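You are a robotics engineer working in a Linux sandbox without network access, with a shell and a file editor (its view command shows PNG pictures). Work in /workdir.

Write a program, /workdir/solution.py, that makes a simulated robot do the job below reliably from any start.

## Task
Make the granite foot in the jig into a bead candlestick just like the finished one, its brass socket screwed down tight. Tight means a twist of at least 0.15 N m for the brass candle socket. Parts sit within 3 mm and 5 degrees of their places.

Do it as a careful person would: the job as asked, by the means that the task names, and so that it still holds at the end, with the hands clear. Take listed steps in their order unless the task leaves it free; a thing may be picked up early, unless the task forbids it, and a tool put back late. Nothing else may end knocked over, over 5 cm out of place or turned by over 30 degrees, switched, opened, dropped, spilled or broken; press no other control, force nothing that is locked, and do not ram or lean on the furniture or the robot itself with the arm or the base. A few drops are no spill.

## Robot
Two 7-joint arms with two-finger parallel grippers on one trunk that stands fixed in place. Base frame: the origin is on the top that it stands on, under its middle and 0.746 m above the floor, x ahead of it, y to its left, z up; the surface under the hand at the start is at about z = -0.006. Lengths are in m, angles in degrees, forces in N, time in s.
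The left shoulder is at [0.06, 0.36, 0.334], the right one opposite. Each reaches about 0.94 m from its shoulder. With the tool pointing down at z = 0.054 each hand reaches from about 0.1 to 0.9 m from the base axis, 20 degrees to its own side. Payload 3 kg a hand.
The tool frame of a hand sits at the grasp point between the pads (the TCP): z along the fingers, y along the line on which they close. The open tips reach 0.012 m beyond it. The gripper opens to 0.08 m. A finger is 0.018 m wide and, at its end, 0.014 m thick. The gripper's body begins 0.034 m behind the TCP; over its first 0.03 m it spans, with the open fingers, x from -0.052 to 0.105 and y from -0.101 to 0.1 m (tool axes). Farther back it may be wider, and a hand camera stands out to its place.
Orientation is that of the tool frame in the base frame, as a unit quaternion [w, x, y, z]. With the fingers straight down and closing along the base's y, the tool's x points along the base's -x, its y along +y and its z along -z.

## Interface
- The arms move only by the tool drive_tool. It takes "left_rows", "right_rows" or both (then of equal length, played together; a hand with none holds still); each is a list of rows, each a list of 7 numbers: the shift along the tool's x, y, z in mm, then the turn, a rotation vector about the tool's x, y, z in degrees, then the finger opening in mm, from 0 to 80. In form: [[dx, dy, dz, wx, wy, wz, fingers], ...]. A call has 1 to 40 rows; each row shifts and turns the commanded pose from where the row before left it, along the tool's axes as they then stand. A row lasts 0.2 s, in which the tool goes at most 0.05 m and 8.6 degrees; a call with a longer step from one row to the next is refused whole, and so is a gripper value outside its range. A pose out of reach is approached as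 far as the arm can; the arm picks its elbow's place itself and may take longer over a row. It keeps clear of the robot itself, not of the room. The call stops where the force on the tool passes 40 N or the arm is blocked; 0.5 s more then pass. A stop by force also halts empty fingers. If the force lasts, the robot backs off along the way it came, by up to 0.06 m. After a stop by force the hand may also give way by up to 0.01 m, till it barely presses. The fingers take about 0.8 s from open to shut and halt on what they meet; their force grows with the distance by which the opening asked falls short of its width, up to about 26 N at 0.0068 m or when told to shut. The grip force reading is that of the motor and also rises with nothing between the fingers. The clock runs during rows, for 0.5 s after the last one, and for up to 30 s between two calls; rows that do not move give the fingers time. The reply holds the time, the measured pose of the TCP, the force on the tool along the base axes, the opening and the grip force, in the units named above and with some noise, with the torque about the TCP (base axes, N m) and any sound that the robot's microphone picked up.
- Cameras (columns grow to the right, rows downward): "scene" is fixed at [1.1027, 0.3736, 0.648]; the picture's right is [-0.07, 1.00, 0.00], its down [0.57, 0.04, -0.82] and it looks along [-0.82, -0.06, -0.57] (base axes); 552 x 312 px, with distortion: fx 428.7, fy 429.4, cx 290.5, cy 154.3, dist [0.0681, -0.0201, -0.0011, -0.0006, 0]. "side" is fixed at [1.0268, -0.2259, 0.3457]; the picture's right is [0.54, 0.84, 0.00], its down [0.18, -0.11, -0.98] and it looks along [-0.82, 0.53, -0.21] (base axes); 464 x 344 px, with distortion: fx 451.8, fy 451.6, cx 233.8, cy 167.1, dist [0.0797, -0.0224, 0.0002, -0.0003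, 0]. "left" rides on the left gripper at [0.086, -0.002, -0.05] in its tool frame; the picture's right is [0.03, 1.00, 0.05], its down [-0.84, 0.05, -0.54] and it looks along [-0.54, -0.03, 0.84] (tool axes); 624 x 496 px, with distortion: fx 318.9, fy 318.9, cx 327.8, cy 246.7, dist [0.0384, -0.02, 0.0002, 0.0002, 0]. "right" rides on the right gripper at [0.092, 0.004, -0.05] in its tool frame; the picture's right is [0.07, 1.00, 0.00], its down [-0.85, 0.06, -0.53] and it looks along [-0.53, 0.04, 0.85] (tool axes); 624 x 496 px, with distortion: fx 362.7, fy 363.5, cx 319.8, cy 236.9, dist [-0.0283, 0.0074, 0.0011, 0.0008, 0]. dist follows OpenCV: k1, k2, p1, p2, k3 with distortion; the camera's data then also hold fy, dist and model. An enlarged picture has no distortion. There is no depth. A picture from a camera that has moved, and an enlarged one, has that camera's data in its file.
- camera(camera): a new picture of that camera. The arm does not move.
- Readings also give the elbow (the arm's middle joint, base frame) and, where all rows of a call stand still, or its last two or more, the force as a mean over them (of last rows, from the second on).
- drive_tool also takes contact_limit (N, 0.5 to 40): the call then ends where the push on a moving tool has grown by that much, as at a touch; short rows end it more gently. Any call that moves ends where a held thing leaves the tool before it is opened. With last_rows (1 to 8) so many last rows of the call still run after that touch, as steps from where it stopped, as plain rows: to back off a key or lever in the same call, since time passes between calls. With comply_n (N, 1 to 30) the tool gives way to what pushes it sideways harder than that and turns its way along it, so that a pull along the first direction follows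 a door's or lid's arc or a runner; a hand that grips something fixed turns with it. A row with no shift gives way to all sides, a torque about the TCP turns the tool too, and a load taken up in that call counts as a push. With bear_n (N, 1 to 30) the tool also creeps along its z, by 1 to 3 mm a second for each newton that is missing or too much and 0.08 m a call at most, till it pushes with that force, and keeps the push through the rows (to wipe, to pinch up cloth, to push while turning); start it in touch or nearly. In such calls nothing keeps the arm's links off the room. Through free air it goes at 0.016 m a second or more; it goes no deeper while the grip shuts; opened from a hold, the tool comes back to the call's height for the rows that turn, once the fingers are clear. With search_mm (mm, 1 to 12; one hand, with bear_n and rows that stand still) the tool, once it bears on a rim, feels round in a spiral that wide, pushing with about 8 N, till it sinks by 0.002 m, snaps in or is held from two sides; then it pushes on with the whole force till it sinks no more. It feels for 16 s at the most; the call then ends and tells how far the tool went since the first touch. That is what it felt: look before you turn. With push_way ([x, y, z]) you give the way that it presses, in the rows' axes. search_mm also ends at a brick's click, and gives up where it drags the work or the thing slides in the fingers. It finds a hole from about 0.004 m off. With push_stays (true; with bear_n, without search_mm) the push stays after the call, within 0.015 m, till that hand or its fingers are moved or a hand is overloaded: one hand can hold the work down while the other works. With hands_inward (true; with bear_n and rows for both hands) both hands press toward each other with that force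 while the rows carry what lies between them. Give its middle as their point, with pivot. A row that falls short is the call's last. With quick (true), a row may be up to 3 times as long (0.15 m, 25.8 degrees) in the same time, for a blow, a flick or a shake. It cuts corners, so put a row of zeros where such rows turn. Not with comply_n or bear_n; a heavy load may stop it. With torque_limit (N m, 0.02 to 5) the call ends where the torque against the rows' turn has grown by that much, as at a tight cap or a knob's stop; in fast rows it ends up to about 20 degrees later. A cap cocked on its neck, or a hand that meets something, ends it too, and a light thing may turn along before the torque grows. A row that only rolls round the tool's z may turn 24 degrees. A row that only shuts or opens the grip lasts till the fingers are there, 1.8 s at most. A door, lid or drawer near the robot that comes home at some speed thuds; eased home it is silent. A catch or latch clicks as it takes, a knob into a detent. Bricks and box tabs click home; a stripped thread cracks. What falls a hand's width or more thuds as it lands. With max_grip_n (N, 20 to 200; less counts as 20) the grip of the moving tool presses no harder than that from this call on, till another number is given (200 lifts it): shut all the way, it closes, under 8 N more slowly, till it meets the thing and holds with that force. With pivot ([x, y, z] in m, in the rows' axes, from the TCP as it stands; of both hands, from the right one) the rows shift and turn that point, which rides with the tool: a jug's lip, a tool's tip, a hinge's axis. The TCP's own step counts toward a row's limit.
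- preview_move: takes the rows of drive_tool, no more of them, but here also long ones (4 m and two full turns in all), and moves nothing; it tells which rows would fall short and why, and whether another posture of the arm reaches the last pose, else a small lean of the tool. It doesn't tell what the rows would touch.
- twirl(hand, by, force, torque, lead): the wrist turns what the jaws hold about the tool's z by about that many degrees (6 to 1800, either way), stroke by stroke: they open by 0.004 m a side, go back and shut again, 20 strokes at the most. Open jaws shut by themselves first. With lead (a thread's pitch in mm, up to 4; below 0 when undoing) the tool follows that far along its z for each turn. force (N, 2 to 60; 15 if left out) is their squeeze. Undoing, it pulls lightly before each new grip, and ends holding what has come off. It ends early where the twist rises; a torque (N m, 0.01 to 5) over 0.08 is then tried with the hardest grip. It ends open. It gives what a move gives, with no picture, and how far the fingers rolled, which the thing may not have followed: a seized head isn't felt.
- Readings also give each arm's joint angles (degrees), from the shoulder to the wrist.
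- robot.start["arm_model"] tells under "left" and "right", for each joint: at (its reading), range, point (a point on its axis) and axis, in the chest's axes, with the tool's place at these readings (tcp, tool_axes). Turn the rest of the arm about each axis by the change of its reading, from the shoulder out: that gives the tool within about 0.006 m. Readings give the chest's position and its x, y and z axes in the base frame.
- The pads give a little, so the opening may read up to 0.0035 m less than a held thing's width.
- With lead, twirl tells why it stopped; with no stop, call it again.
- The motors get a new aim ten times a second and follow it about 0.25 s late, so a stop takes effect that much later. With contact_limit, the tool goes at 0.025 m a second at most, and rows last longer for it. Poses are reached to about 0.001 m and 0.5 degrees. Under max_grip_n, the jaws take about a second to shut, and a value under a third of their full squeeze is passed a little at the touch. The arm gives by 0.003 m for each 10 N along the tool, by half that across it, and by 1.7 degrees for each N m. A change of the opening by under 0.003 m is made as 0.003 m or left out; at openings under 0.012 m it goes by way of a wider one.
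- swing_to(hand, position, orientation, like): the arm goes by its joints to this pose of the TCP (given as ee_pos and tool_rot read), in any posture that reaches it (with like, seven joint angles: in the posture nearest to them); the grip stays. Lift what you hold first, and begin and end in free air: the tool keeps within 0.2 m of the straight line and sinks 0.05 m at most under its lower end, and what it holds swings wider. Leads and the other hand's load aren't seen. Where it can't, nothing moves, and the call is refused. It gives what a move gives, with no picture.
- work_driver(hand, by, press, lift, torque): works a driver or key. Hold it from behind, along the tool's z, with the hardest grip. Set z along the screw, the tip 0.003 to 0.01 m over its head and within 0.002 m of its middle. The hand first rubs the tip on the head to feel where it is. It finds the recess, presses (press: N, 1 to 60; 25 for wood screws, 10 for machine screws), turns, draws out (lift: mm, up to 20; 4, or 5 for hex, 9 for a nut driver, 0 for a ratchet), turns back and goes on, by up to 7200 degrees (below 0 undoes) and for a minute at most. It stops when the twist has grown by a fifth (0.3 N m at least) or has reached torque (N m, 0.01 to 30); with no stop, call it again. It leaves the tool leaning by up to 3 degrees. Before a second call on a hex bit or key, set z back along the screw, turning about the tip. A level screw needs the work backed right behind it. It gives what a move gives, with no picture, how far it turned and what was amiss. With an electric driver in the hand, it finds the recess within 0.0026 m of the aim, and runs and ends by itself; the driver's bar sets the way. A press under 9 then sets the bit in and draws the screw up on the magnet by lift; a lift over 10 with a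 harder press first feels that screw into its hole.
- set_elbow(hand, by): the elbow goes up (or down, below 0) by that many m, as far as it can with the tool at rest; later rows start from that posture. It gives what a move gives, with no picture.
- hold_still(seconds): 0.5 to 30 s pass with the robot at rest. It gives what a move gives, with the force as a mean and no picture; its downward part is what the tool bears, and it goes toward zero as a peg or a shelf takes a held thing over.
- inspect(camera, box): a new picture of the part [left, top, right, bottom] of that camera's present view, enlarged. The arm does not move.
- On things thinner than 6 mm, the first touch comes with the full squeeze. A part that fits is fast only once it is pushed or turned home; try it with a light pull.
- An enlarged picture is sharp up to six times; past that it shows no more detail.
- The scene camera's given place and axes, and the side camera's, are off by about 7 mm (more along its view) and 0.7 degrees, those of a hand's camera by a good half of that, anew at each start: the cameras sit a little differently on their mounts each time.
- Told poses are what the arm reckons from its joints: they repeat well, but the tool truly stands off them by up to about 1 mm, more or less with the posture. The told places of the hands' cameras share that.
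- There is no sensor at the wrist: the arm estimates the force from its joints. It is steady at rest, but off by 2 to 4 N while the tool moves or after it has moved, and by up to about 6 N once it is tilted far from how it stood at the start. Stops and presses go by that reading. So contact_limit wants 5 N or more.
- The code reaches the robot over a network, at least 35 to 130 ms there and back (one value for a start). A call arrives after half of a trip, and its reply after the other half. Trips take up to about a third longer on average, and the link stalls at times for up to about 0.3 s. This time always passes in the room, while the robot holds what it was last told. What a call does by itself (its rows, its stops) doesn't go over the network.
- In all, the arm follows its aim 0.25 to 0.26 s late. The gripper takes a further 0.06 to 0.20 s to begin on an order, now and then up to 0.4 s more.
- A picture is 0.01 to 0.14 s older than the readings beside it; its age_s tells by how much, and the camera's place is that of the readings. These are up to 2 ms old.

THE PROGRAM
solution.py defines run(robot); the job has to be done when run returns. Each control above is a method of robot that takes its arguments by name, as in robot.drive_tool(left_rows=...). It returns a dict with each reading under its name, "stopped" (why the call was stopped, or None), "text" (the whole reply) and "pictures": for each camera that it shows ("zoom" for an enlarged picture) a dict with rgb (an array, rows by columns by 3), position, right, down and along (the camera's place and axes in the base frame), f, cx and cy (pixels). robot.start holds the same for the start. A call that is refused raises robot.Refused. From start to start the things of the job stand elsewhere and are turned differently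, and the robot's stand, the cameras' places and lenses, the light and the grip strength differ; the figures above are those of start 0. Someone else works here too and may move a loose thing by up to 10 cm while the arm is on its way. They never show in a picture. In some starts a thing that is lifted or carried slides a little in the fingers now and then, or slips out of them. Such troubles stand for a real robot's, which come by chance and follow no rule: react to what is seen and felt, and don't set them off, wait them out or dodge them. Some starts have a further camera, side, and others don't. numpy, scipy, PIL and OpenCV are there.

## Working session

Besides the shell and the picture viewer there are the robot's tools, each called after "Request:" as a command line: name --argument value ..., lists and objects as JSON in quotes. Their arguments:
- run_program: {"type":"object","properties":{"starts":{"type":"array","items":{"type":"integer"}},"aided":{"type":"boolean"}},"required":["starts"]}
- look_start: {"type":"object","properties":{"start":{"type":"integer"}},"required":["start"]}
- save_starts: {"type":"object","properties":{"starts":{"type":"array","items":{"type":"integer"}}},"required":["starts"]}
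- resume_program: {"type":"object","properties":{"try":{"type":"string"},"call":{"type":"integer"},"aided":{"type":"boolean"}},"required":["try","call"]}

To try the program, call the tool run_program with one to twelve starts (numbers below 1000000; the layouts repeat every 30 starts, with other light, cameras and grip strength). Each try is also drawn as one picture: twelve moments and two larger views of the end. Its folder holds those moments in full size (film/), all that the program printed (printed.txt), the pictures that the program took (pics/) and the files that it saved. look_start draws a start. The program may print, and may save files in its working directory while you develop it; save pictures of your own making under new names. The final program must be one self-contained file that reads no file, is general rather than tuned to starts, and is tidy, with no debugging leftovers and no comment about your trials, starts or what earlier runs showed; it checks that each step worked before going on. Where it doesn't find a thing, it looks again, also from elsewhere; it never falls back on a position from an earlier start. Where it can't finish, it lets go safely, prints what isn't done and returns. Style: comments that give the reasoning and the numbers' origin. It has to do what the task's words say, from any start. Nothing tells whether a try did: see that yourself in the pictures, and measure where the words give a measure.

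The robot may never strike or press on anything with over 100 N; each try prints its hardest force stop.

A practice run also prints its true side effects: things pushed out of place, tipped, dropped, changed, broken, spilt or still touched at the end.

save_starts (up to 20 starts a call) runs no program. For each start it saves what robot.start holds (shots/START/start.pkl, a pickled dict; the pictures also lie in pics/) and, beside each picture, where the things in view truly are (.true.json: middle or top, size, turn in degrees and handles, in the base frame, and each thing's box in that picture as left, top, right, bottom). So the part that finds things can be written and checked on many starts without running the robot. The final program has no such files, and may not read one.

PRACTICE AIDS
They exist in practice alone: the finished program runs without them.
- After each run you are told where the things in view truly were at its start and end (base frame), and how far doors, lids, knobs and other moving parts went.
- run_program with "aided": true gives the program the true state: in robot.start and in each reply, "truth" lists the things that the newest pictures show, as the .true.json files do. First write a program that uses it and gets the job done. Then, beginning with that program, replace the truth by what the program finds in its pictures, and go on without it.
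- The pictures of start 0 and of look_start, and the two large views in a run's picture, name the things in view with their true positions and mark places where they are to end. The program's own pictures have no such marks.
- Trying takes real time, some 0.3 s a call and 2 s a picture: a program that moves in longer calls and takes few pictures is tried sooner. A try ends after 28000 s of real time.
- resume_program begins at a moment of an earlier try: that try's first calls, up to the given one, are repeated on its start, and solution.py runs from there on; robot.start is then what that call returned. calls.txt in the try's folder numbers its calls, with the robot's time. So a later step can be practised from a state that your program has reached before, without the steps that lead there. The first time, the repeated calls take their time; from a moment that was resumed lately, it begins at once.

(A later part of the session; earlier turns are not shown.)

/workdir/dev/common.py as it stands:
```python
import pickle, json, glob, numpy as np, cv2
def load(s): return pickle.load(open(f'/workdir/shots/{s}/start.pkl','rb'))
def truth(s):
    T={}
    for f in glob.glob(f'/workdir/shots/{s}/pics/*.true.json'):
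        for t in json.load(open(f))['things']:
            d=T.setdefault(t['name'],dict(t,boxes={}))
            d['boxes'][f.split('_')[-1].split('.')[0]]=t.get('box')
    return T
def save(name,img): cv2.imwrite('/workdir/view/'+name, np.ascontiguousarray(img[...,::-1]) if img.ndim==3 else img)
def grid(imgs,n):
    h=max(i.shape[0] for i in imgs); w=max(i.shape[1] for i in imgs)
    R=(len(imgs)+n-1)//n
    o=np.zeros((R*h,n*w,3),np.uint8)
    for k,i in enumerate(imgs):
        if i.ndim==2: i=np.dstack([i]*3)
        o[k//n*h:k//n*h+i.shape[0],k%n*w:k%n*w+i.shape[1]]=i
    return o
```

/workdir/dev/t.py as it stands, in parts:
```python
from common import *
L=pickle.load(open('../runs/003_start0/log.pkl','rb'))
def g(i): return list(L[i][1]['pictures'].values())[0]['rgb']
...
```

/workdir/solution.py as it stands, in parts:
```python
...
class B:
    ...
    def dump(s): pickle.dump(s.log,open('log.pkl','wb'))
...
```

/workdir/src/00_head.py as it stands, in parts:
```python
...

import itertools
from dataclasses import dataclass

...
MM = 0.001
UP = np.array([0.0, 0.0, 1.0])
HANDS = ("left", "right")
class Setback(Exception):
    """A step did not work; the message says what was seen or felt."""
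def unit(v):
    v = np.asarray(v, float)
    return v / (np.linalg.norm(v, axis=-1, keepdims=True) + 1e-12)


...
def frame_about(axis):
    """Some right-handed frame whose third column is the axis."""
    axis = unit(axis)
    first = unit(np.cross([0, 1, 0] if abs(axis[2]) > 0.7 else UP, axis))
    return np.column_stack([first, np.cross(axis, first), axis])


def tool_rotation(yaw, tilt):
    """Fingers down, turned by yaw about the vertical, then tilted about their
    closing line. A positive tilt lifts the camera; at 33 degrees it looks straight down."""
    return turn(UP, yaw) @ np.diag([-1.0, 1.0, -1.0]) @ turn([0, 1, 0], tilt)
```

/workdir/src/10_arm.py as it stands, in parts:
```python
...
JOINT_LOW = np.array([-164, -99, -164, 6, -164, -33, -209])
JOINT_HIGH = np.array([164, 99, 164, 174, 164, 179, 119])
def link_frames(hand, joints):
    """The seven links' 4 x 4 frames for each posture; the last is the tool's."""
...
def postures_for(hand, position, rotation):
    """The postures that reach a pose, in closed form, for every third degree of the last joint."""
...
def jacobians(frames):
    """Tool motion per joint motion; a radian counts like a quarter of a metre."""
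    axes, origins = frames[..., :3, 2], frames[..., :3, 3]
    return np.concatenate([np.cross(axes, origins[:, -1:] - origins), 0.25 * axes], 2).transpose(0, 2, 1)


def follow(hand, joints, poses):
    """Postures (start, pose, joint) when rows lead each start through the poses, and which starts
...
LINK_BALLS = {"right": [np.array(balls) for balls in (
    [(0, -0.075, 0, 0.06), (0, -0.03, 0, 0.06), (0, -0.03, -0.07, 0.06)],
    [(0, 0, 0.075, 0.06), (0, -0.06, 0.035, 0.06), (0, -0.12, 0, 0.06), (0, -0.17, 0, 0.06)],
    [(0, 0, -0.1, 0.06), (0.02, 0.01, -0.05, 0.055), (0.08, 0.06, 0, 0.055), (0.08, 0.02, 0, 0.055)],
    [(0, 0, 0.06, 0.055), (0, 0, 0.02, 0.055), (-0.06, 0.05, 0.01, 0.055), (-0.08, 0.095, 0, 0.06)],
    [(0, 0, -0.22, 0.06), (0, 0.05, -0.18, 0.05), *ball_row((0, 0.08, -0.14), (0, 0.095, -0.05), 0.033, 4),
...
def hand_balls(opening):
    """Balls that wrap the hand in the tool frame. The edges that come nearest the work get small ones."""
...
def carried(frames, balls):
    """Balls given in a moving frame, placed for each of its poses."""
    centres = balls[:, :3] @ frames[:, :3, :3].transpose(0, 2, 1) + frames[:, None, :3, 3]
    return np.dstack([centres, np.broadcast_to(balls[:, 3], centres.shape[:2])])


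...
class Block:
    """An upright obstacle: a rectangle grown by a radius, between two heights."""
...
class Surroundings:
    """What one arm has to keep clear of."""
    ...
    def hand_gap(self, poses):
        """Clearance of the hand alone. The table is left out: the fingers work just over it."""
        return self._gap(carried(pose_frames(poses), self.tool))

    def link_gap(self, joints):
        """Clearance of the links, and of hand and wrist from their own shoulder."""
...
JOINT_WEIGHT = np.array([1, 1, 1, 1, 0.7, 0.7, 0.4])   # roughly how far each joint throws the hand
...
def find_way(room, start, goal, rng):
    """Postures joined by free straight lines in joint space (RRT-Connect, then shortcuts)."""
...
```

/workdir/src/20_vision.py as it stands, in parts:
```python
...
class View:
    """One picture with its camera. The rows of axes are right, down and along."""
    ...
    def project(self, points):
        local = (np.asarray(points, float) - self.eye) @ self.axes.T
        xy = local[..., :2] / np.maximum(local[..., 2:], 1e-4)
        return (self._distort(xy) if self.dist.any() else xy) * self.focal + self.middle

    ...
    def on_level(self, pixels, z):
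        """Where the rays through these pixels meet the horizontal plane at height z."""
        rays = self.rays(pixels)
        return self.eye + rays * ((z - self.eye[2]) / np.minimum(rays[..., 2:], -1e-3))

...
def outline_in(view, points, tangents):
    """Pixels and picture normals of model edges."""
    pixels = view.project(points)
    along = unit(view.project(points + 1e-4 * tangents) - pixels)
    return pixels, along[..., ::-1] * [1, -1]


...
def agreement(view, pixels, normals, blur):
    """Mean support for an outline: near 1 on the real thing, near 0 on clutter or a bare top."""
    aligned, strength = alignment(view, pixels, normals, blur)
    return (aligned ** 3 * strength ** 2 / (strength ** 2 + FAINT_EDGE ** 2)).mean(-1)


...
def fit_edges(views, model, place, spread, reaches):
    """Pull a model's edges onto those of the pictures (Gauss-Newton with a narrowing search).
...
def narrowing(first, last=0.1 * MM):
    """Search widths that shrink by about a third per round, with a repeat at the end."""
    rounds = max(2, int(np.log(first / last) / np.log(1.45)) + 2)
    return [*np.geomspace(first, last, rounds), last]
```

View /workdir/view/o.png

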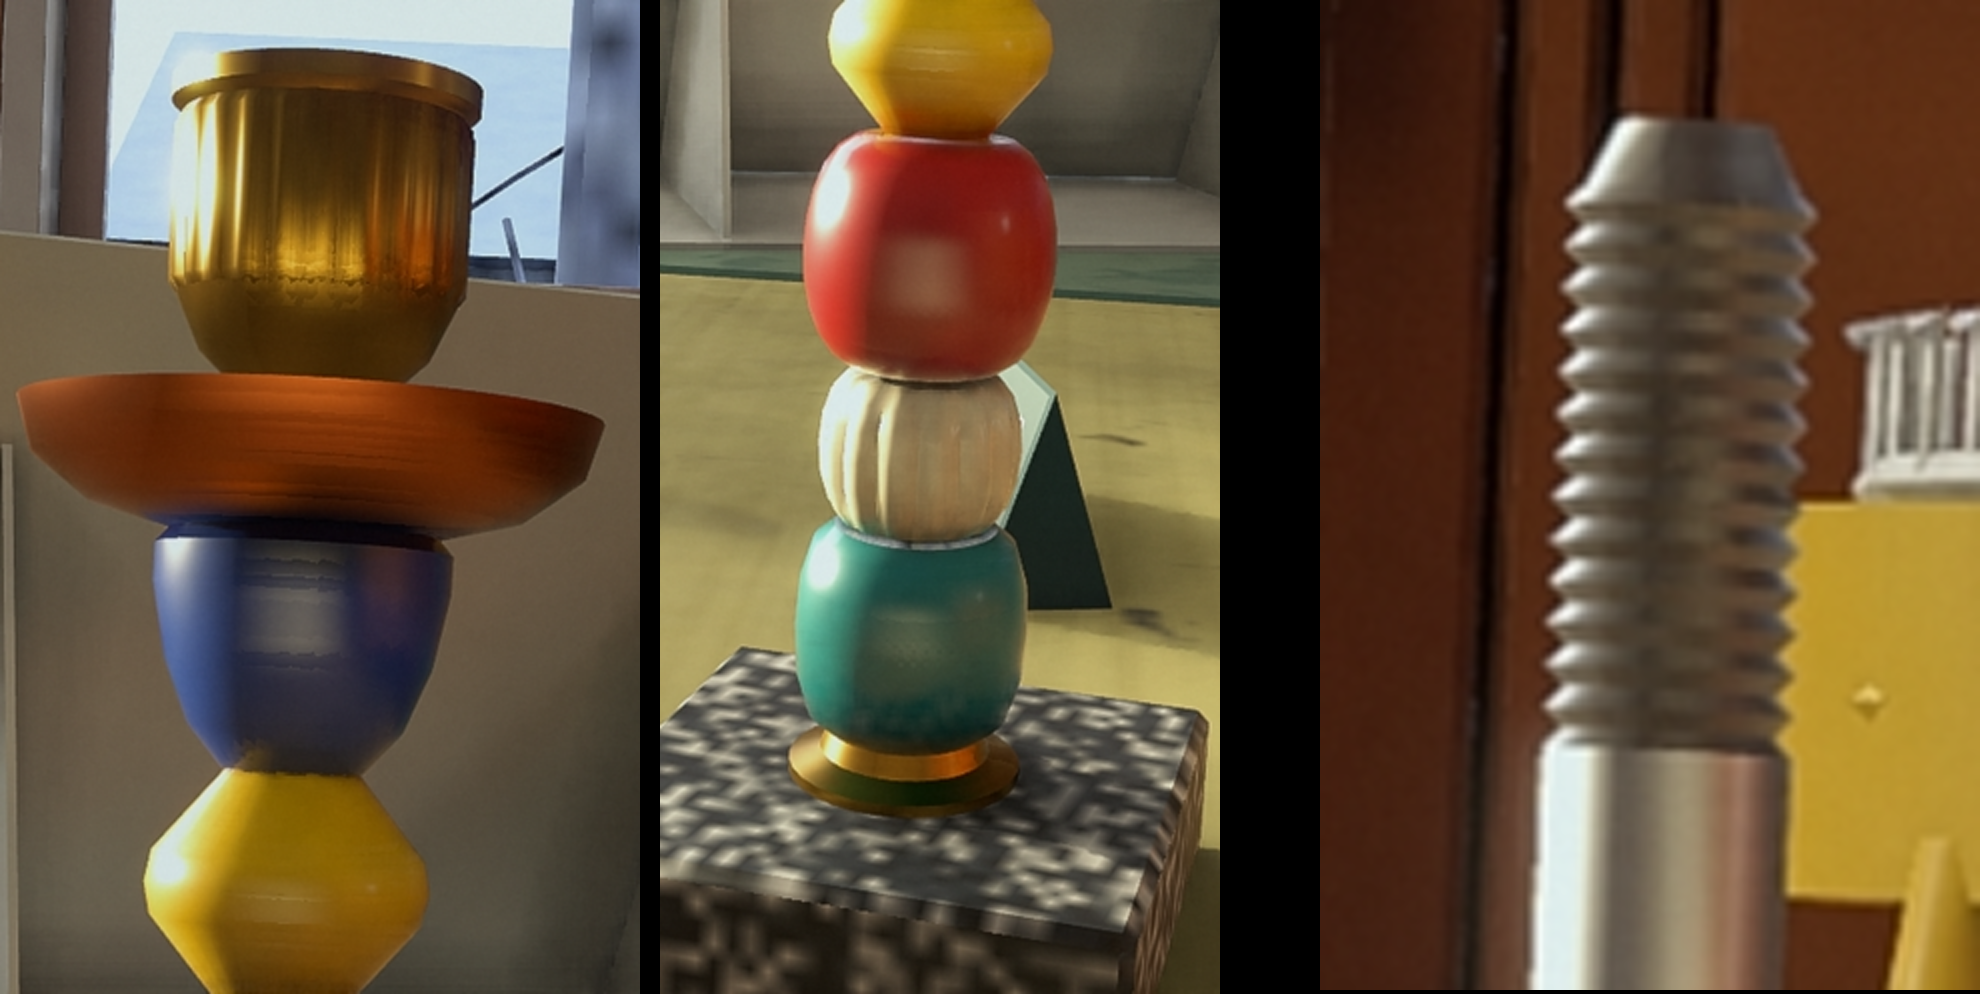

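View /workdir/view/log.png

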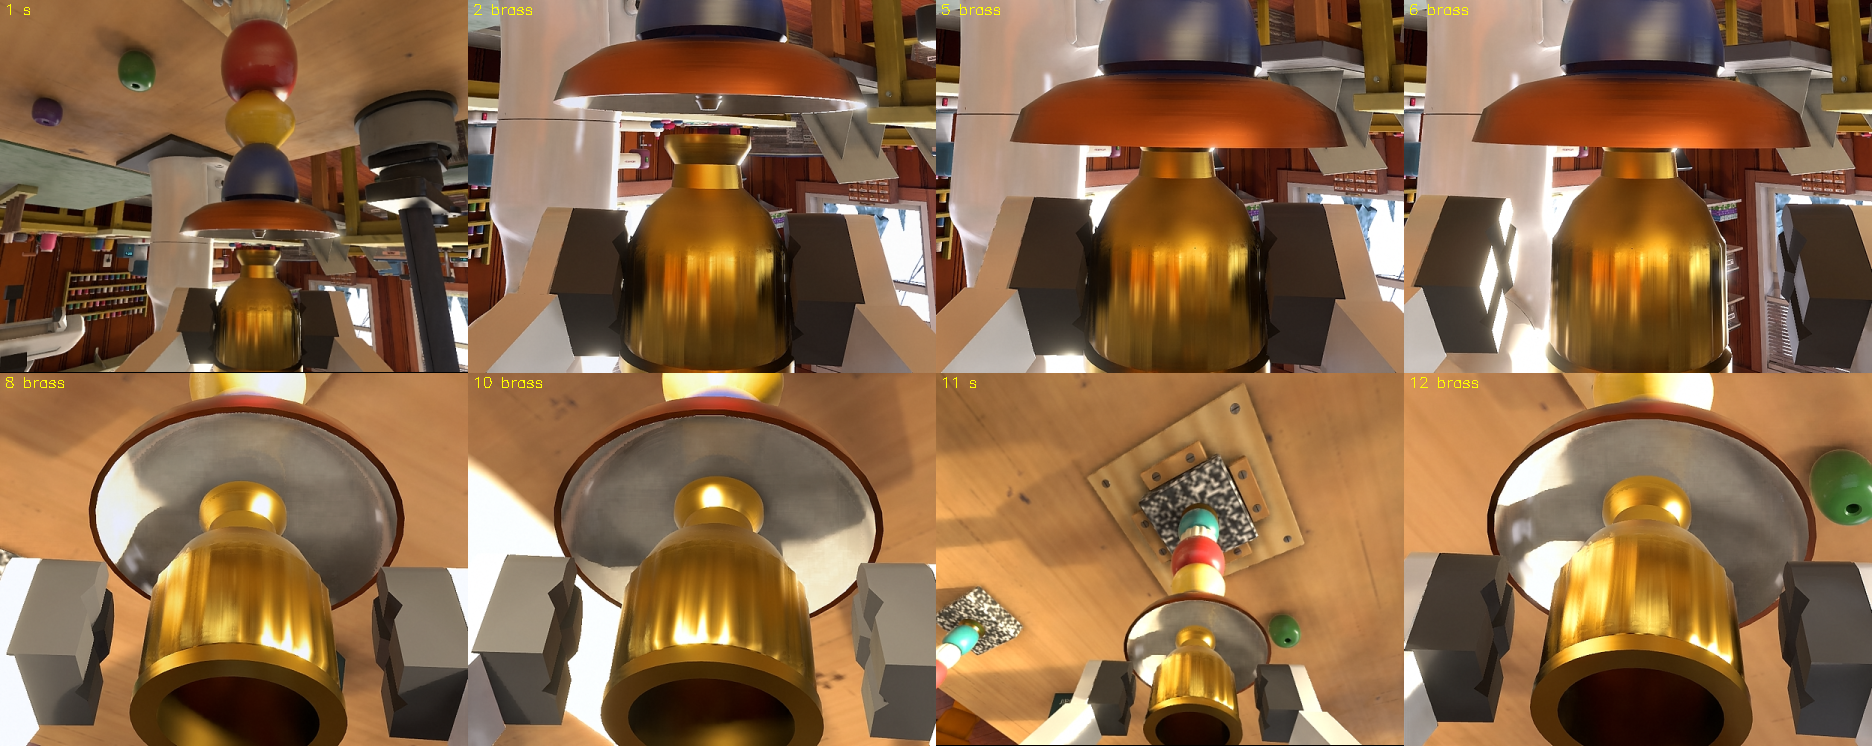

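```bash
cd /workdir; cat > src/30_shapes.py <<'EOF'


# ---------------------------------------------------------------------------
# The parts, as bodies of revolution
# ---------------------------------------------------------------------------

class Shape:
    """A turned part. Its profile is a list of (radius, height) in mm that runs from the bore
    outward along the underside, up the outside and back in along the top."""

    CELL = 0.1 * MM

    def __init__(self, profile):
        self.profile = np.array(profile, float) * MM
        self.radius, self.height = self.profile.max(0)
        self.runs = np.diff(self.profile, axis=0)
        self.normals = unit(self.runs[:, ::-1] * [1, -1])
        cells = np.round(self.profile / self.CELL).astype(np.int32) + [0, 2]
        filled = cv2.fillPoly(np.zeros(cells.max(0)[::-1] + 3, np.uint8), [cells], 1)
        self.solid = cv2.erode(filled, np.ones((5, 5), np.uint8))   # so that a grazing ray counts as free

    def visible(self, points, eye):
        steps = np.linspace(0.07, 1, 40)[:, None] ** 2 * 2.5 * max(self.radius, 0.01)
        path = points[:, None] + steps * unit(eye - points)[:, None]
        cells = np.stack([path[..., 2] / self.CELL + 2.5, np.hypot(path[..., 0], path[..., 1]) / self.CELL + 0.5], -1)
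        rows, columns = np.clip(cells.astype(int), 0, np.array(self.solid.shape) - 1).T
        return ~self.solid[rows, columns].any(0)

    def edges(self, eye, spacing=1.2 * MM, creases=True):
        """Points and tangents of the outline and the sharp rims as seen from eye (own frame)."""
        points, tangents = [], []
        for (r, z), before, after in zip(self.profile[1:-1], self.normals, self.normals[1:]):
            angles = np.linspace(0, 2 * np.pi, int(2 * np.pi * r / spacing) + 8, endpoint=False)
            out = np.column_stack([np.cos(angles), np.sin(angles), 0 * angles])
            to_eye = np.column_stack([out @ eye - r, np.full(len(out), eye[2] - z)])
            faces = to_eye @ before > 0, to_eye @ after > 0
            shown = faces[0] | faces[1] if creases and before @ after < 0.82 else faces[0] ^ faces[1]
            points.append(out[shown] * r + z * UP)
            tangents.append(out[shown][:, [1, 0, 2]] * [-1, 1, 0])
        for (r, z), run, normal in zip(self.profile, self.runs, self.normals):
            grazing = (normal[0] * r - normal[1] * (eye[2] - z)) / (normal[0] * np.hypot(*eye[:2]) + 1e-12)
            count = round(np.linalg.norm(run) / spacing)
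            for side in (-1, 1) if abs(grazing) < 1 and count else ():
                angle = np.arctan2(eye[1], eye[0]) + side * np.arccos(grazing)
                plane = np.array([[np.cos(angle), np.sin(angle), 0], UP])
                points.append(([r, z] + (np.arange(count)[:, None] + 0.5) / count * run) @ plane)
                tangents.append(np.tile(unit(run) @ plane, (count, 1)))
        points, tangents = np.concatenate(points), np.concatenate(tangents)
        seen = self.visible(points, eye)
        return points[seen], tangents[seen]

    def surface(self, eye, spacing=2.5 * MM):
        """Points spread over the part of the surface that faces eye."""
        points = []
        for start, run, normal in zip(self.profile, self.runs, self.normals):
            count = round(np.linalg.norm(run) / spacing)
            for r, z in start + (np.arange(count)[:, None] + 0.5) / max(count, 1) * run:
                angles = np.arange(0, 2 * np.pi, spacing / r)
                out = np.column_stack([np.cos(angles), np.sin(angles), 0 * angles])
                ring = out * r + z * UP
                points.append(ring[((out * normal[0] + UP * normal[1]) * unit(eye - ring)).sum(1) > 0.45])
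        points = np.concatenate(points)
        return points[self.visible(points, eye)]


def bored(outside):
    """A bead's profile from its outside; every bead has the same countersunk bore."""
    height = outside[-1][1]
    return [(3.1, height / 2), (3.1, 1.2), (4.2, 0), *outside, (4.2, height), (3.1, height - 1.2), (3.1, height / 2)]


def barrel(diameter, height):
    shares = [(0.70, 0), (0.875, 0.12), (0.97, 0.29), (1, 0.5), (0.97, 0.71), (0.875, 0.88), (0.70, 1)]
    return bored([(r * diameter / 2, z * height) for r, z in shares])


# Outlines traced from close pictures. A set of parts may be some percent larger or smaller.
SHAPES = {name: Shape(profile) for name, profile in {
    "teal": barrel(30, 26),
    "purple": barrel(30, 26),
    "red": barrel(32, 29),
    "green": barrel(32, 29),
    "cream": barrel(25.4, 20),
    "yellow": bored([(6.6, 0), (13.4, 8.4), (14, 11), (13.4, 13.6), (6.6, 22)]),
    "blue": bored([(7, 0), (11, 5.5), (13, 11), (14.2, 17), (14.4, 20.4), (12.8, 22)]),
    "pan": [(3.1, 1.5), (3.1, 0), (10, 0), (19, 2), (26.3, 6), (28, 11), (26.9, 11), (25.4, 7), (19, 4.2),
            (10, 3), (3.1, 3), (3.1, 1.5)],
    "socket": [(0, 9), (2.4, 9), (2.4, 1), (3.4, 0), (7.5, 0), (7.5, 1.5), (5.5, 5), (5.8, 9), (10.5, 12.5),
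               (13.6, 19), (13.6, 34.6), (14.3, 34.9), (14.3, 37), (10.9, 37), (10.9, 18), (0, 18)],
}.items()}
BEADS = [name for name in SHAPES if name not in ("pan", "socket")]
ROD_RADIUS = 2.5 * MM
ROD_END = Shape([(0, 0), (2.4, 0), (2.4, 38.1), (1.5, 40), (0, 40)])


@dataclass
class Body:
    """A shape somewhere: middle is half way up its axis, and axis points from its bottom to its top."""
    name: str
    shape: Shape
    middle: np.ndarray
    axis: np.ndarray
    scale: float

    @property
    def radius(self):
        return self.shape.radius * self.scale

    @property
    def height(self):
        return self.shape.height * self.scale

    def at(self, share):
        """The point on the axis at this share of the height."""
        return self.middle + (share - 0.5) * self.height * self.axis

    def placed(self, own):
        return self.at(0) + self.scale * own @ frame_about(self.axis).T

    def own(self, point):
        return (point - self.at(0)) @ frame_about(self.axis) / self.scale
EOF
cat > src/40_rig.py <<'EOF'


# ---------------------------------------------------------------------------
# Driving the robot
# ---------------------------------------------------------------------------

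OPEN = 0.08
GRIP_N = 20             # the lightest grip there is; it holds every part
TOUCH_N = 7             # just over the error of the force reading on a moving arm
RESTING = np.array([-110, -20, 0, 125, 0, 75, -45.0])   # hand high up, behind its own side
LOOK_DOWN = 33          # the tool's tilt at which its camera looks straight down

# Edges of one finger pad that its camera sees, as (x, y beyond the pad's face, z) in mm.
PAD_EDGES = MM * np.array([
    [(8.7, 9.3, -4.4), (8.7, 9.3, 7.0)], [(8.7, 0.8, -5.4), (8.7, 8.3, -5.4)], [(8.7, -0.2, -4.9), (8.7, -0.2, 0.6)],
    [(8.2, -0.2, -5.4), (3.3, -0.2, -5.4)], [(-8.2, -0.2, -5.4), (-3.3, -0.2, -5.4)],
    [(-8.7, 0.3, -5.4), (-8.7, 6.8, -5.4)], [(7.3, 0.8, 11.0), (7.3, 8.3, 11.0)], [(8.2, -0.2, 1.1), (3.3, -0.2, 1.1)],
    [(8.2, -0.2, 5.7), (3.3, -0.2, 5.7)], [(-8.7, -0.2, -4.9), (-8.7, -0.2, 0.6)]])


@dataclass
class Option:
    """One way to do a step: the arm swings to the first pose and goes on through the others by rows."""
    room: Surroundings
    poses: list
    cost: float = 0.0
    detail: object = None
    joints: np.ndarray = None

    @property
    def hand(self):
        return self.room.hand


def strain(hand, joints):
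    """Cost of postures near a joint's end, near a singularity or twisted out of the usual."""
    near_end = np.maximum(1 - np.minimum(joints - JOINT_LOW, JOINT_HIGH - joints) / 20, 0)
    weakest = np.linalg.svd(jacobians(link_frames(hand, joints)), compute_uv=False)[:, -1]
    return (4 * (near_end ** 2).sum(1) + 4 * np.maximum(1 - weakest / 0.07, 0) ** 2
            + (np.abs(joints[:, 2]) + 0.5 * np.abs(joints[:, 4])) / 120)


def tightness(gap):
    return 4 * np.maximum(1 - gap / 0.015, 0) ** 2


class Rig:
    """The robot with its newest readings, its cameras' corrections and safe moves."""

    def __init__(self, robot):
        self.robot = robot
        self.reading = robot.start
        self.opening = {hand: OPEN for hand in HANDS}
        self.mount_error = dict.fromkeys(HANDS)
        self.rng = np.random.default_rng(0)
        self.mounted = {}       # each hand's camera in its tool frame
        for hand in HANDS:
            position, rotation = self.pose(hand)
            view = self.mounted[hand] = View(robot.camera(camera=hand)["pictures"][hand])
            view.eye, view.axes = (view.eye - position) @ rotation, view.axes @ rotation

    def pose(self, hand):
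        w, x, y, z = self.reading[f"{hand}_tool_rot"]
        return np.array(self.reading[f"{hand}_ee_pos"], float), Rotation.from_quat([x, y, z, w]).as_matrix()

    def joints(self, hand):
        return np.array(self.reading[f"{hand}_joint angles"], float)

    def width(self, hand):
        return self.reading[f"{hand}_width"]

    def call(self, control, **arguments):
        """Run a control that moves the robot. Returns why it was stopped, or None."""
        try:
            self.reading = getattr(self.robot, control)(**arguments)
        except self.robot.Refused as refusal:
            raise Setback(f"{control} was refused: {refusal}") from None
        return self.reading["stopped"]

    # Straight moves

    def rows(self, hand, poses, speed):
        rows = []
        position, rotation = self.pose(hand)
        for goal, goal_rotation in poses:
            twist = Rotation.from_matrix(rotation.T @ goal_rotation).as_rotvec(degrees=True)
            count = int(max(np.linalg.norm(goal - position) / (0.2 * speed), np.linalg.norm(twist) / 8)) + 1
            for _ in range(count):
                rows.append([*(goal - position) @ rotation / count / MM, *twist / count, self.opening[hand] / MM])
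                rotation = rotation @ Rotation.from_rotvec(twist / count, degrees=True).as_matrix()
            position = goal
        return {f"{hand}_rows": np.array(rows).tolist()}

    def would_reach(self, hand, poses):
        return "fall short" not in self.robot.preview_move(**self.rows(hand, poses, 0.1))["text"]

    def move(self, hand, position, rotation, speed=0.08):
        """A straight move through free air."""
        if stopped := self.call("drive_tool", **self.rows(hand, [(position, rotation)], speed)):
            raise Setback(f"the {hand} hand was stopped: {stopped}")
        if np.linalg.norm(self.pose(hand)[0] - position) > 4 * MM:
            raise Setback(f"the {hand} hand fell short of its aim")

    def feel(self, hand, position, rotation, force=TOUCH_N):
        """A slow straight move that ends at a touch. Returns the distance that was left."""
        self.call("drive_tool", contact_limit=force, **self.rows(hand, [(position, rotation)], 0.025))
        return np.linalg.norm(self.pose(hand)[0] - position)

    def fingers(self, hand, opening):
        self.opening[hand] = min(opening, OPEN)
        self.call("drive_tool", max_grip_n=GRIP_N, **{f"{hand}_rows": [[0] * 6 + [float(self.opening[hand] / MM)]] * 2})

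    # Swings

    def workable(self, options):
        """The options that the arm can follow without touching anything, best first, with their postures."""
        queue = []
        for index, option in enumerate(options):
            joints = postures_for(option.hand, *option.poses[0])
            if len(joints):
                costs = option.cost + strain(option.hand, joints) + np.linalg.norm(
                    (joints - self.joints(option.hand)) * JOINT_WEIGHT, axis=1) / 150
                queue.append((costs.min(), index, option, joints, costs))
        heapq.heapify(queue)
        while queue:        # the dear checks only add cost, so they can wait till an option is in front
            cost, index, option, joints, costs = heapq.heappop(queue)
            if costs is None:
                yield Option(option.room, option.poses, cost, option.detail, joints)
                continue
            gaps = option.room.hand_gap(option.poses)
            if gaps.min() < 2 * MM or gaps[0] < 8 * MM:
                continue
            order = np.argsort(costs)[::2]
            order = order[option.room.link_gap(joints[order]) > 2 * MM][:12]
            if not len(order):
                continue
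            track, through = follow(option.hand, joints[order], option.poses)
            link_gaps = option.room.link_gap(track.reshape(-1, 7)).reshape(len(order), -1).min(1)
            costs = (costs[order] + tightness(gaps.min()) + tightness(link_gaps)
                     + np.maximum(strain(option.hand, track[:, -1]) - strain(option.hand, track[:, 0]), 0))
            costs[~through | (link_gaps < 2 * MM)] = np.inf
            if np.isfinite(costs.min()):
                heapq.heappush(queue, (costs.min(), index, option, joints[order[costs.argmin()]], None))

    def travel(self, room, goal):
        way = find_way(room, self.joints(room.hand), goal, self.rng)
        for first, last in zip(way, way[1:]):
            self.swing(room.hand, first, last)

    def swing(self, hand, first, last):
        """swing_to picks a way of its own where the plain one bows or dips much, so long legs are halved."""
        frames = link_frames(hand, np.linspace(first, last, 9))[:, 6]
        path = frames[:, :3, 3]
        if (np.abs(last - first).max() > 100 or path[:, 2].min() < path[[0, -1], 2].min() - 0.02
                or np.linalg.norm(path - np.linspace(path[0], path[-1], 9), axis=1).max() > 0.1):
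            self.swing(hand, first, (first + last) / 2)
            self.swing(hand, (first + last) / 2, last)
            return
        quaternion = np.roll(Rotation.from_matrix(frames[-1, :3, :3]).as_quat(), 1)
        if stopped := self.call("swing_to", hand=hand, position=path[-1].tolist(),
                                orientation=quaternion.tolist(), like=last.tolist()):
            raise Setback(f"the {hand} arm was stopped on its way: {stopped}")

    # Pictures

    def picture(self, hand):
        return View(self.robot.camera(camera=hand)["pictures"][hand], self.mount_error[hand])

    def enlarged(self, hand, low, high):
        box = [int(value) for value in (*low, *high)]
        return View(self.robot.inspect(camera=hand, box=box)["pictures"]["zoom"], self.mount_error[hand])

    def close_up(self, hand, point, reach):
        """An enlarged picture of what lies within reach of a point."""
        position, rotation = self.pose(hand)
        camera, point = self.mounted[hand], (point - position) @ rotation
        corners = camera.project(point + reach * np.vstack([camera.axes, -camera.axes]))
        share = np.clip((np.ptp(corners, axis=0) / camera.size).max(), 1 / 6, 0.9)      # sharp up to six times
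        low = np.clip(camera.project(point) - share * camera.size / 2, 0, (1 - share) * camera.size)
        return self.enlarged(hand, low, low + share * camera.size)

    def quarters(self, hand):
        """The whole field of view as four overlapping enlargements."""
        size = self.mounted[hand].size
        return [self.enlarged(hand, corner * size, (corner + 0.56) * size)
                for corner in np.array(list(itertools.product((0, 0.44), repeat=2)))]

    def viewpoint(self, hand, target, distance, yaw, tilt):
        """The pose with this yaw and tilt whose camera has the target in the middle of its picture."""
        camera, rotation = self.mounted[hand], tool_rotation(yaw, tilt)
        return target - rotation @ (camera.eye + distance * camera.axes[2]), rotation

    def calibrate(self, hand):
        """The told place of a hand camera is some mm off, more than a bead's bore forgives.
        The pads are always in view at known places, so they show the error."""
        self.mount_error[hand] = None
        views, edges = [], {}
        for opening in (0.024, 0.05, OPEN):
            self.fingers(hand, opening)
            position, rotation = self.pose(hand)
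            for side in (-1, 1):
                lines = position + (PAD_EDGES + [0, self.width(hand) / 2, 0]) * [1, side, 1] @ rotation.T
                views.append(self.close_up(hand, lines[1].mean(0), 0.018))
                edges[views[-1]] = (np.linspace(lines[:, 0], lines[:, 1], 8).reshape(-1, 3),
                                    np.tile(unit(lines[:, 1] - lines[:, 0]), (8, 1)))

        def shifted(error, points, view):
            local = ((points - view.eye) @ view.axes.T - error[:3]) @ Rotation.from_rotvec(error[3:]).as_matrix()
            return view.eye + local @ view.axes

        shifts = grid_points(*[np.arange(-7, 7.1, step) * MM for step in (0.5, 0.5, 1.4)])
        support = sum(agreement(view, view.project(edges[view][0] - (shifts @ view.axes)[:, None]),
                                outline_in(view, *edges[view])[1], 3.0) for view in views)
        fits = []
        for shift in shifts[np.argsort(-support)[:12:3]]:
            first = np.r_[shift, 0, 0, 0]
            more, found = fit_edges(views, lambda x, view: edges[view],
                                    lambda x, points, view: shifted(first + x, points, view),
                                    [4 * MM] * 3 + [0.005] * 3, narrowing(0.6 * MM, 0.06 * MM))
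            fits.append((found, first + more))
        found, error = max(fits, key=lambda fit: fit[0])
        if found < 0.3:
            raise Setback(f"the {hand} camera does not show its finger pads clearly")
        self.mount_error[hand] = error
EOF
python - <<'EOF'
s=open('/workdir/src/00_head.py').read()
s=s.replace("import itertools\n","import heapq\nimport itertools\n")
s=s.replace('''def tool_rotation''','''def grid_points(*ranges):
    return np.stack(np.meshgrid(*ranges, indexing="ij"), -1).reshape(-1, len(ranges))


def tool_rotation''')
open('/workdir/src/00_head.py','w').write(s)
EOF
cat > dev/collect1.py <<'EOF'

import pickle, time, traceback
def run(robot):
    LOG=[]; TR={}
    def keep(tag,rep):
        for t in rep.get('truth') or []: TR[t['name']]=t
        p=dict(list(rep['pictures'].values())[0]); p['rgb']=cv2.imencode('.png',p['rgb'])[1]
        LOG.append(dict(tag=TAG[0],pic=p,hand=tag,err=rig.mount_error.get(tag) if rig else None,reading={k:v for k,v in (rig.reading if rig else robot.start).items() if k.startswith(HANDS)}))
        return rep
    TAG=['init']; rig=None
    class R:
        def __getattr__(s,k): return getattr(robot,k)
        def camera(s,camera): return keep(camera,robot.camera(camera=camera))
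        def inspect(s,camera,box): return keep(camera,robot.inspect(camera=camera,box=box))
    rig=Rig(R())
    sc=View(robot.start['pictures']['scene']); aim=sc.on_level(sc.middle,0); aim[0]=np.clip(aim[0],0.25,0.45)
    W=dict(mid=aim,rad=-1,blocks=[])
    def room(h,parked=True):
        o=HANDS[h=='left']; F=link_frames(o,RESTING if parked else rig.joints(o))
        B=np.vstack([carried(F[:,i],b)[0] for i,b in enumerate(LINK_BALLS[o]+[np.array([(0,0,-0.07,0.13)])])])
        return Surroundings(h,hand_balls(0.08),W['blocks'],B,0.0,W['mid'],W['rad'])
    def go(opts):
        t=time.time()
        for o in itertools.islice(rig.workable(opts),4):
            t1=time.time()
            try: rig.travel(o.room,o.joints)
            except Setback as e: print('setback',e); continue
            print('go',TAG[0],o.detail,round(o.cost,1),'plan %.1f move %.1f'%(t1-t,time.time()-t1),'dJ',np.abs(rig.joints(o.hand)-o.joints).max().round(1),rig.reading['t']); return o
        raise Setback('nothing')
    try:
        h=HANDS[int(aim[1]<0)]; o=HANDS[h=='left']
        for k in HANDS:
            p,Rr=rig.pose(k)
            if p[2]<0.33: rig.move(k,np.r_[p[:2],0.33],Rr,0.15)
        rig.travel(room(o,False),RESTING)
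        TAG[0]='aim'; rm=room(h)
        go([Option(rm,[rig.viewpoint(h,aim,0.58,y,33)],0,y) for y in range(0,360,30)])
        rig.picture(h); rig.quarters(h)
        TAG[0]='cal'; t=time.time(); rig.calibrate(h); print('cal',(rig.mount_error[h]*1000).round(1),round(time.time()-t))
        foot=np.array(TR['granite foot']['centre'])*[1,1,0]
        TAG[0]='over'
        go([Option(rm,[rig.viewpoint(h,foot,0.5,y,t)],abs(t-33)/10,(y,t)) for y in range(0,360,30) for t in (33,23,13,43)])
        rig.picture(h); rig.quarters(h)
        for n,t in list(TR.items()):
            if n.split()[0] in BEADS+['enamel','brass','granite','finished']:
                TAG[0]='over '+n; rig.close_up(h,np.array(t['centre']),0.045 if t['size'][2]<0.1 else 0.11)
        samp=np.array(TR['finished candlestick']['centre'])*[1,1,0]
        W.update(mid=foot,rad=0.5,blocks=[Block(foot,0.18,0.02),Block(foot,0.06,0.6),Block(samp,0.21,0.04)]); rm=room(h)
        for name,P,d in (('foot',foot+[0,0,0.07],0.28),('sample',samp+[0,0,0.09],0.28)):
            TAG[0]=name; last=None
            for k in range(2):
                op=go([Option(rm,[rig.viewpoint(h,P,d,y,-10)],0,y) for y in range(0,360,15) if last is None or 50<abs((y-last+180)%360-180)<130]); last=op.detail
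                rig.picture(h); rig.close_up(h,P,0.1); rig.close_up(h,P*[1,1,0.3],0.06); rig.close_up(h,P*[1,1,0]+[0,0,0.15],0.04)
    except Exception: traceback.print_exc()
    pickle.dump(dict(log=LOG,truth=TR),open('log.pkl','wb'))
EOF
cat src/00_head.py src/10_arm.py src/20_vision.py src/30_shapes.py src/40_rig.py dev/collect1.py > solution.py; python -c "
import solution as s
print(s.link_frames('right',s.RESTING)[0,:,:3,3].round(2))"; df -h /workdir | tail -1
```

```text
[[ 0.06 -0.36  0.33]
 [ 0.06 -0.36  0.33]
 [ 0.1  -0.26  0.63]
 [ 0.07 -0.33  0.66]
 [-0.06 -0.7   0.64]
 [-0.06 -0.7   0.64]
 [-0.09 -0.78  0.43]]
/dev/vda        252G  1.7G   80G   3% /
```

Request:
run_program --starts '[30,34]' --aided true

```text
start 30: the program ran to its end; ended at 45 s after 62 calls; force stops 0; side effects: none; picture: runs/013_start30/film.png
truly, at the start (base frame, m): teal clay bead middle [0.192, 0.188, 0.008], turned 170.0 degrees; cream clay bead middle [0.317, 0.585, 0.004], turned 0.0 degrees; red clay bead middle [0.42, 0.464, 0.009], turned 79.0 degrees; yellow clay bead middle [0.409, 0.684, 0.006], turned 34.0 degrees; blue clay bead middle [0.455, 0.231, 0.006], turned 123.0 degrees; enamel drip pan middle [0.39, 0.615, 0.0], turned 54.0 degrees; brass candle socket middle [0.376, 0.386, 0.009], turned 82.0 degrees; finished candlestick middle [0.55, 0.485, 0.085], turned -102.0 degrees; granite foot middle [0.29, 0.421, 0.082], turned -91.0 degrees; sample sign middle [0.559, 0.644, 0.015], turned -76.0 degrees; letter o block middle [0.383, -0.135, 0.006], turned -86.0 degrees; green clay bead middle [0.22, 0.556, 0.009], turned -110.0 degrees; letter d block middle [0.475, -0.205, 0.006], turned -100.0 degrees; letter y block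 middle [0.308, -0.134, 0.006], turned -91.0 degrees; purple clay bead middle [0.253, 0.708, 0.008], turned -86.0 degrees; letter s block middle [0.377, -0.22, 0.007], turned -92.0 degrees
truly, at the end (base frame, m): teal clay bead middle [0.192, 0.188, 0.008], turned 170.0 degrees; cream clay bead middle [0.317, 0.585, 0.004], turned 0.0 degrees; red clay bead middle [0.42, 0.464, 0.009], turned 79.0 degrees; yellow clay bead middle [0.409, 0.684, 0.006], turned 34.0 degrees; blue clay bead middle [0.455, 0.231, 0.006], turned 123.0 degrees; enamel drip pan middle [0.39, 0.615, 0.0], turned 54.0 degrees; brass candle socket middle [0.376, 0.386, 0.009], turned 82.0 degrees; finished candlestick middle [0.55, 0.485, 0.085], turned -102.0 degrees; granite foot middle [0.29, 0.421, 0.082], turned -91.0 degrees; sample sign middle [0.559, 0.644, 0.015], turned -76.0 degrees; green clay bead middle [0.22, 0.556, 0.009], turned -110.0 degrees
go aim 60 0.5 plan 0.0 move 1.3 dJ 0.4 13.5
cal [-1.1 -1.7  1.2 16.6  7.3  1.2] 8
go over (30, 33) 0.2 plan 0.1 move 1.5 dJ 0.7 24.9
go foot 195 0.7 plan 0.0 move 3.3 dJ 2.4 32.9
go foot 135 1.5 plan 0.0 move 1.6 dJ 1.0 36.1
go sample 345 0.8 plan 0.0 move 2.6 dJ 0.8 41.8
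go sample 45 0.3 plan 0.0 move 1.2 dJ 2.4 45.0

start 34: the program ran to its end; ended at 18 s after 22 calls; force stops 0; side effects: none; picture: runs/013_start34/film.png
truly, at the start (base frame, m): teal clay bead middle [0.193, -0.091, 0.004], turned 70.0 degrees; cream clay bead middle [0.047, -0.078, 0.002], turned 180.0 degrees; red clay bead middle [0.243, -0.054, 0.006], turned 99.0 degrees; yellow clay bead middle [0.222, 0.048, 0.003], turned -118.0 degrees; blue clay bead middle [0.068, 0.199, 0.002], turned -21.0 degrees; enamel drip pan middle [-0.076, -0.122, -0.003], turned 123.0 degrees; brass candle socket middle [0.06, 0.075, 0.006], turned 72.0 degrees; letter e block middle [0.578, 0.346, 0.003], turned 51.0 degrees; letter y block middle [0.525, 0.399, 0.003], turned 44.0 degrees; letter d block middle [0.67, 0.361, 0.004], turned 33.0 degrees; letter h block middle [0.575, 0.447, 0.003], turned 39.0 degrees; letter s block middle [0.522, 0.501, 0.007], turned -137.0 degrees; letter o block middle [0.468, 0.465, 0.003], turned 45.0 degrees; letter a block middle [0.645, 0.502, 0.004], turned 40.0 degrees; letter d block middle [0.581, 0.579, 0.004], turned -110.0 degrees; letter d block middle [0.451, 0.59, 0.004], turned 39.0 degrees
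truly, at the end (base frame, m): teal clay bead middle [0.193, -0.091, 0.004], turned 70.0 degrees; cream clay bead middle [0.047, -0.078, 0.002], turned 180.0 degrees; red clay bead middle [0.243, -0.054, 0.006], turned 99.0 degrees; yellow clay bead middle [0.222, 0.048, 0.003], turned -118.0 degrees; blue clay bead middle [0.068, 0.199, 0.002], turned -21.0 degrees; enamel drip pan middle [-0.076, -0.122, -0.003], turned 123.0 degrees; brass candle socket middle [0.06, 0.075, 0.006], turned 72.0 degrees
go aim 330 0.4 plan 0.0 move 1.1 dJ 1.0 11.2
cal [-1.   3.1  1.7  6.1  1.3  2. ] 8
Traceback (most recent call last):
  File "solution.py", line 868, in run
    foot=np.array(TR['granite foot']['centre'])*[1,1,0]
                  ~~^^^^^^^^^^^^^^^^
KeyError: 'granite foot'
```

```bash
cd /workdir/dev; cat >> common.py <<'EOF'
import sys
def src(*names):
    g=sys._getframe(1).f_globals
    for f in sorted(glob.glob('/workdir/src/*.py')):
        if not names or f.split('/')[-1][:2] in names: exec(compile(open(f).read(),f,'exec'),g)
def getlog(d):
    d=sorted(glob.glob(f'/workdir/runs/{d}'))[-1]
    D=pickle.load(open(d+'/log.pkl','rb'))
    errs={}
    for e in D['log']:
        if e['err'] is not None: errs[e['hand']]=e['err']
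    for e in D['log']:
        e['cal']=errs.get(e['hand'])
    return D
def pic(e): return dict(e['pic'],rgb=cv2.imdecode(e['pic']['rgb'],1))
def label(im,t,y=14): cv2.putText(im,str(t),(4,y),0,0.5,(0,0,0),3); cv2.putText(im,str(t),(4,y),0,0.5,(255,255,0),1); return im
def dots(im,px,c=(0,255,0),r=1):
    for u in np.atleast_2d(px):
        if np.abs(u).max()<1e4: cv2.circle(im,tuple(np.round(u*8).astype(int)),int(r*8),c,-1,cv2.LINE_AA,3)
    return im
EOF
cat > show.py <<'EOF'
from common import *
L=getlog(sys.argv[1])['log']
if len(sys.argv)==2:
    print(' '.join(f"{i}:{e['tag']}" for i,e in enumerate(L) if i==0 or e['tag']!=L[i-1]['tag']),len(L)); sys.exit()
sel=eval(sys.argv[2]); n=int(sys.argv[3]); sc=float(sys.argv[4])
save('log.png',grid([label(cv2.resize(pic(L[i])['rgb'],None,fx=sc,fy=sc,interpolation=cv2.INTER_AREA),f"{i} {L[i]['tag']}") for i in sel if i<len(L)],n))
EOF
python show.py 013_start30; python show.py 013_start30 "[2,7,12,13,14,17,19,24,25,26,29,30,31,32,34,37,38,39,40,42]" 5 0.62
```

```text
0:init 2:aim 7:cal 13:over 18:over teal clay bead 19:over cream clay bead 20:over red clay bead 21:over yellow clay bead 22:over blue clay bead 23:over enamel drip pan 24:over brass candle socket 25:over finished candlestick 26:over granite foot 27:over green clay bead 28:over purple clay bead 29:foot 37:sample 45
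```

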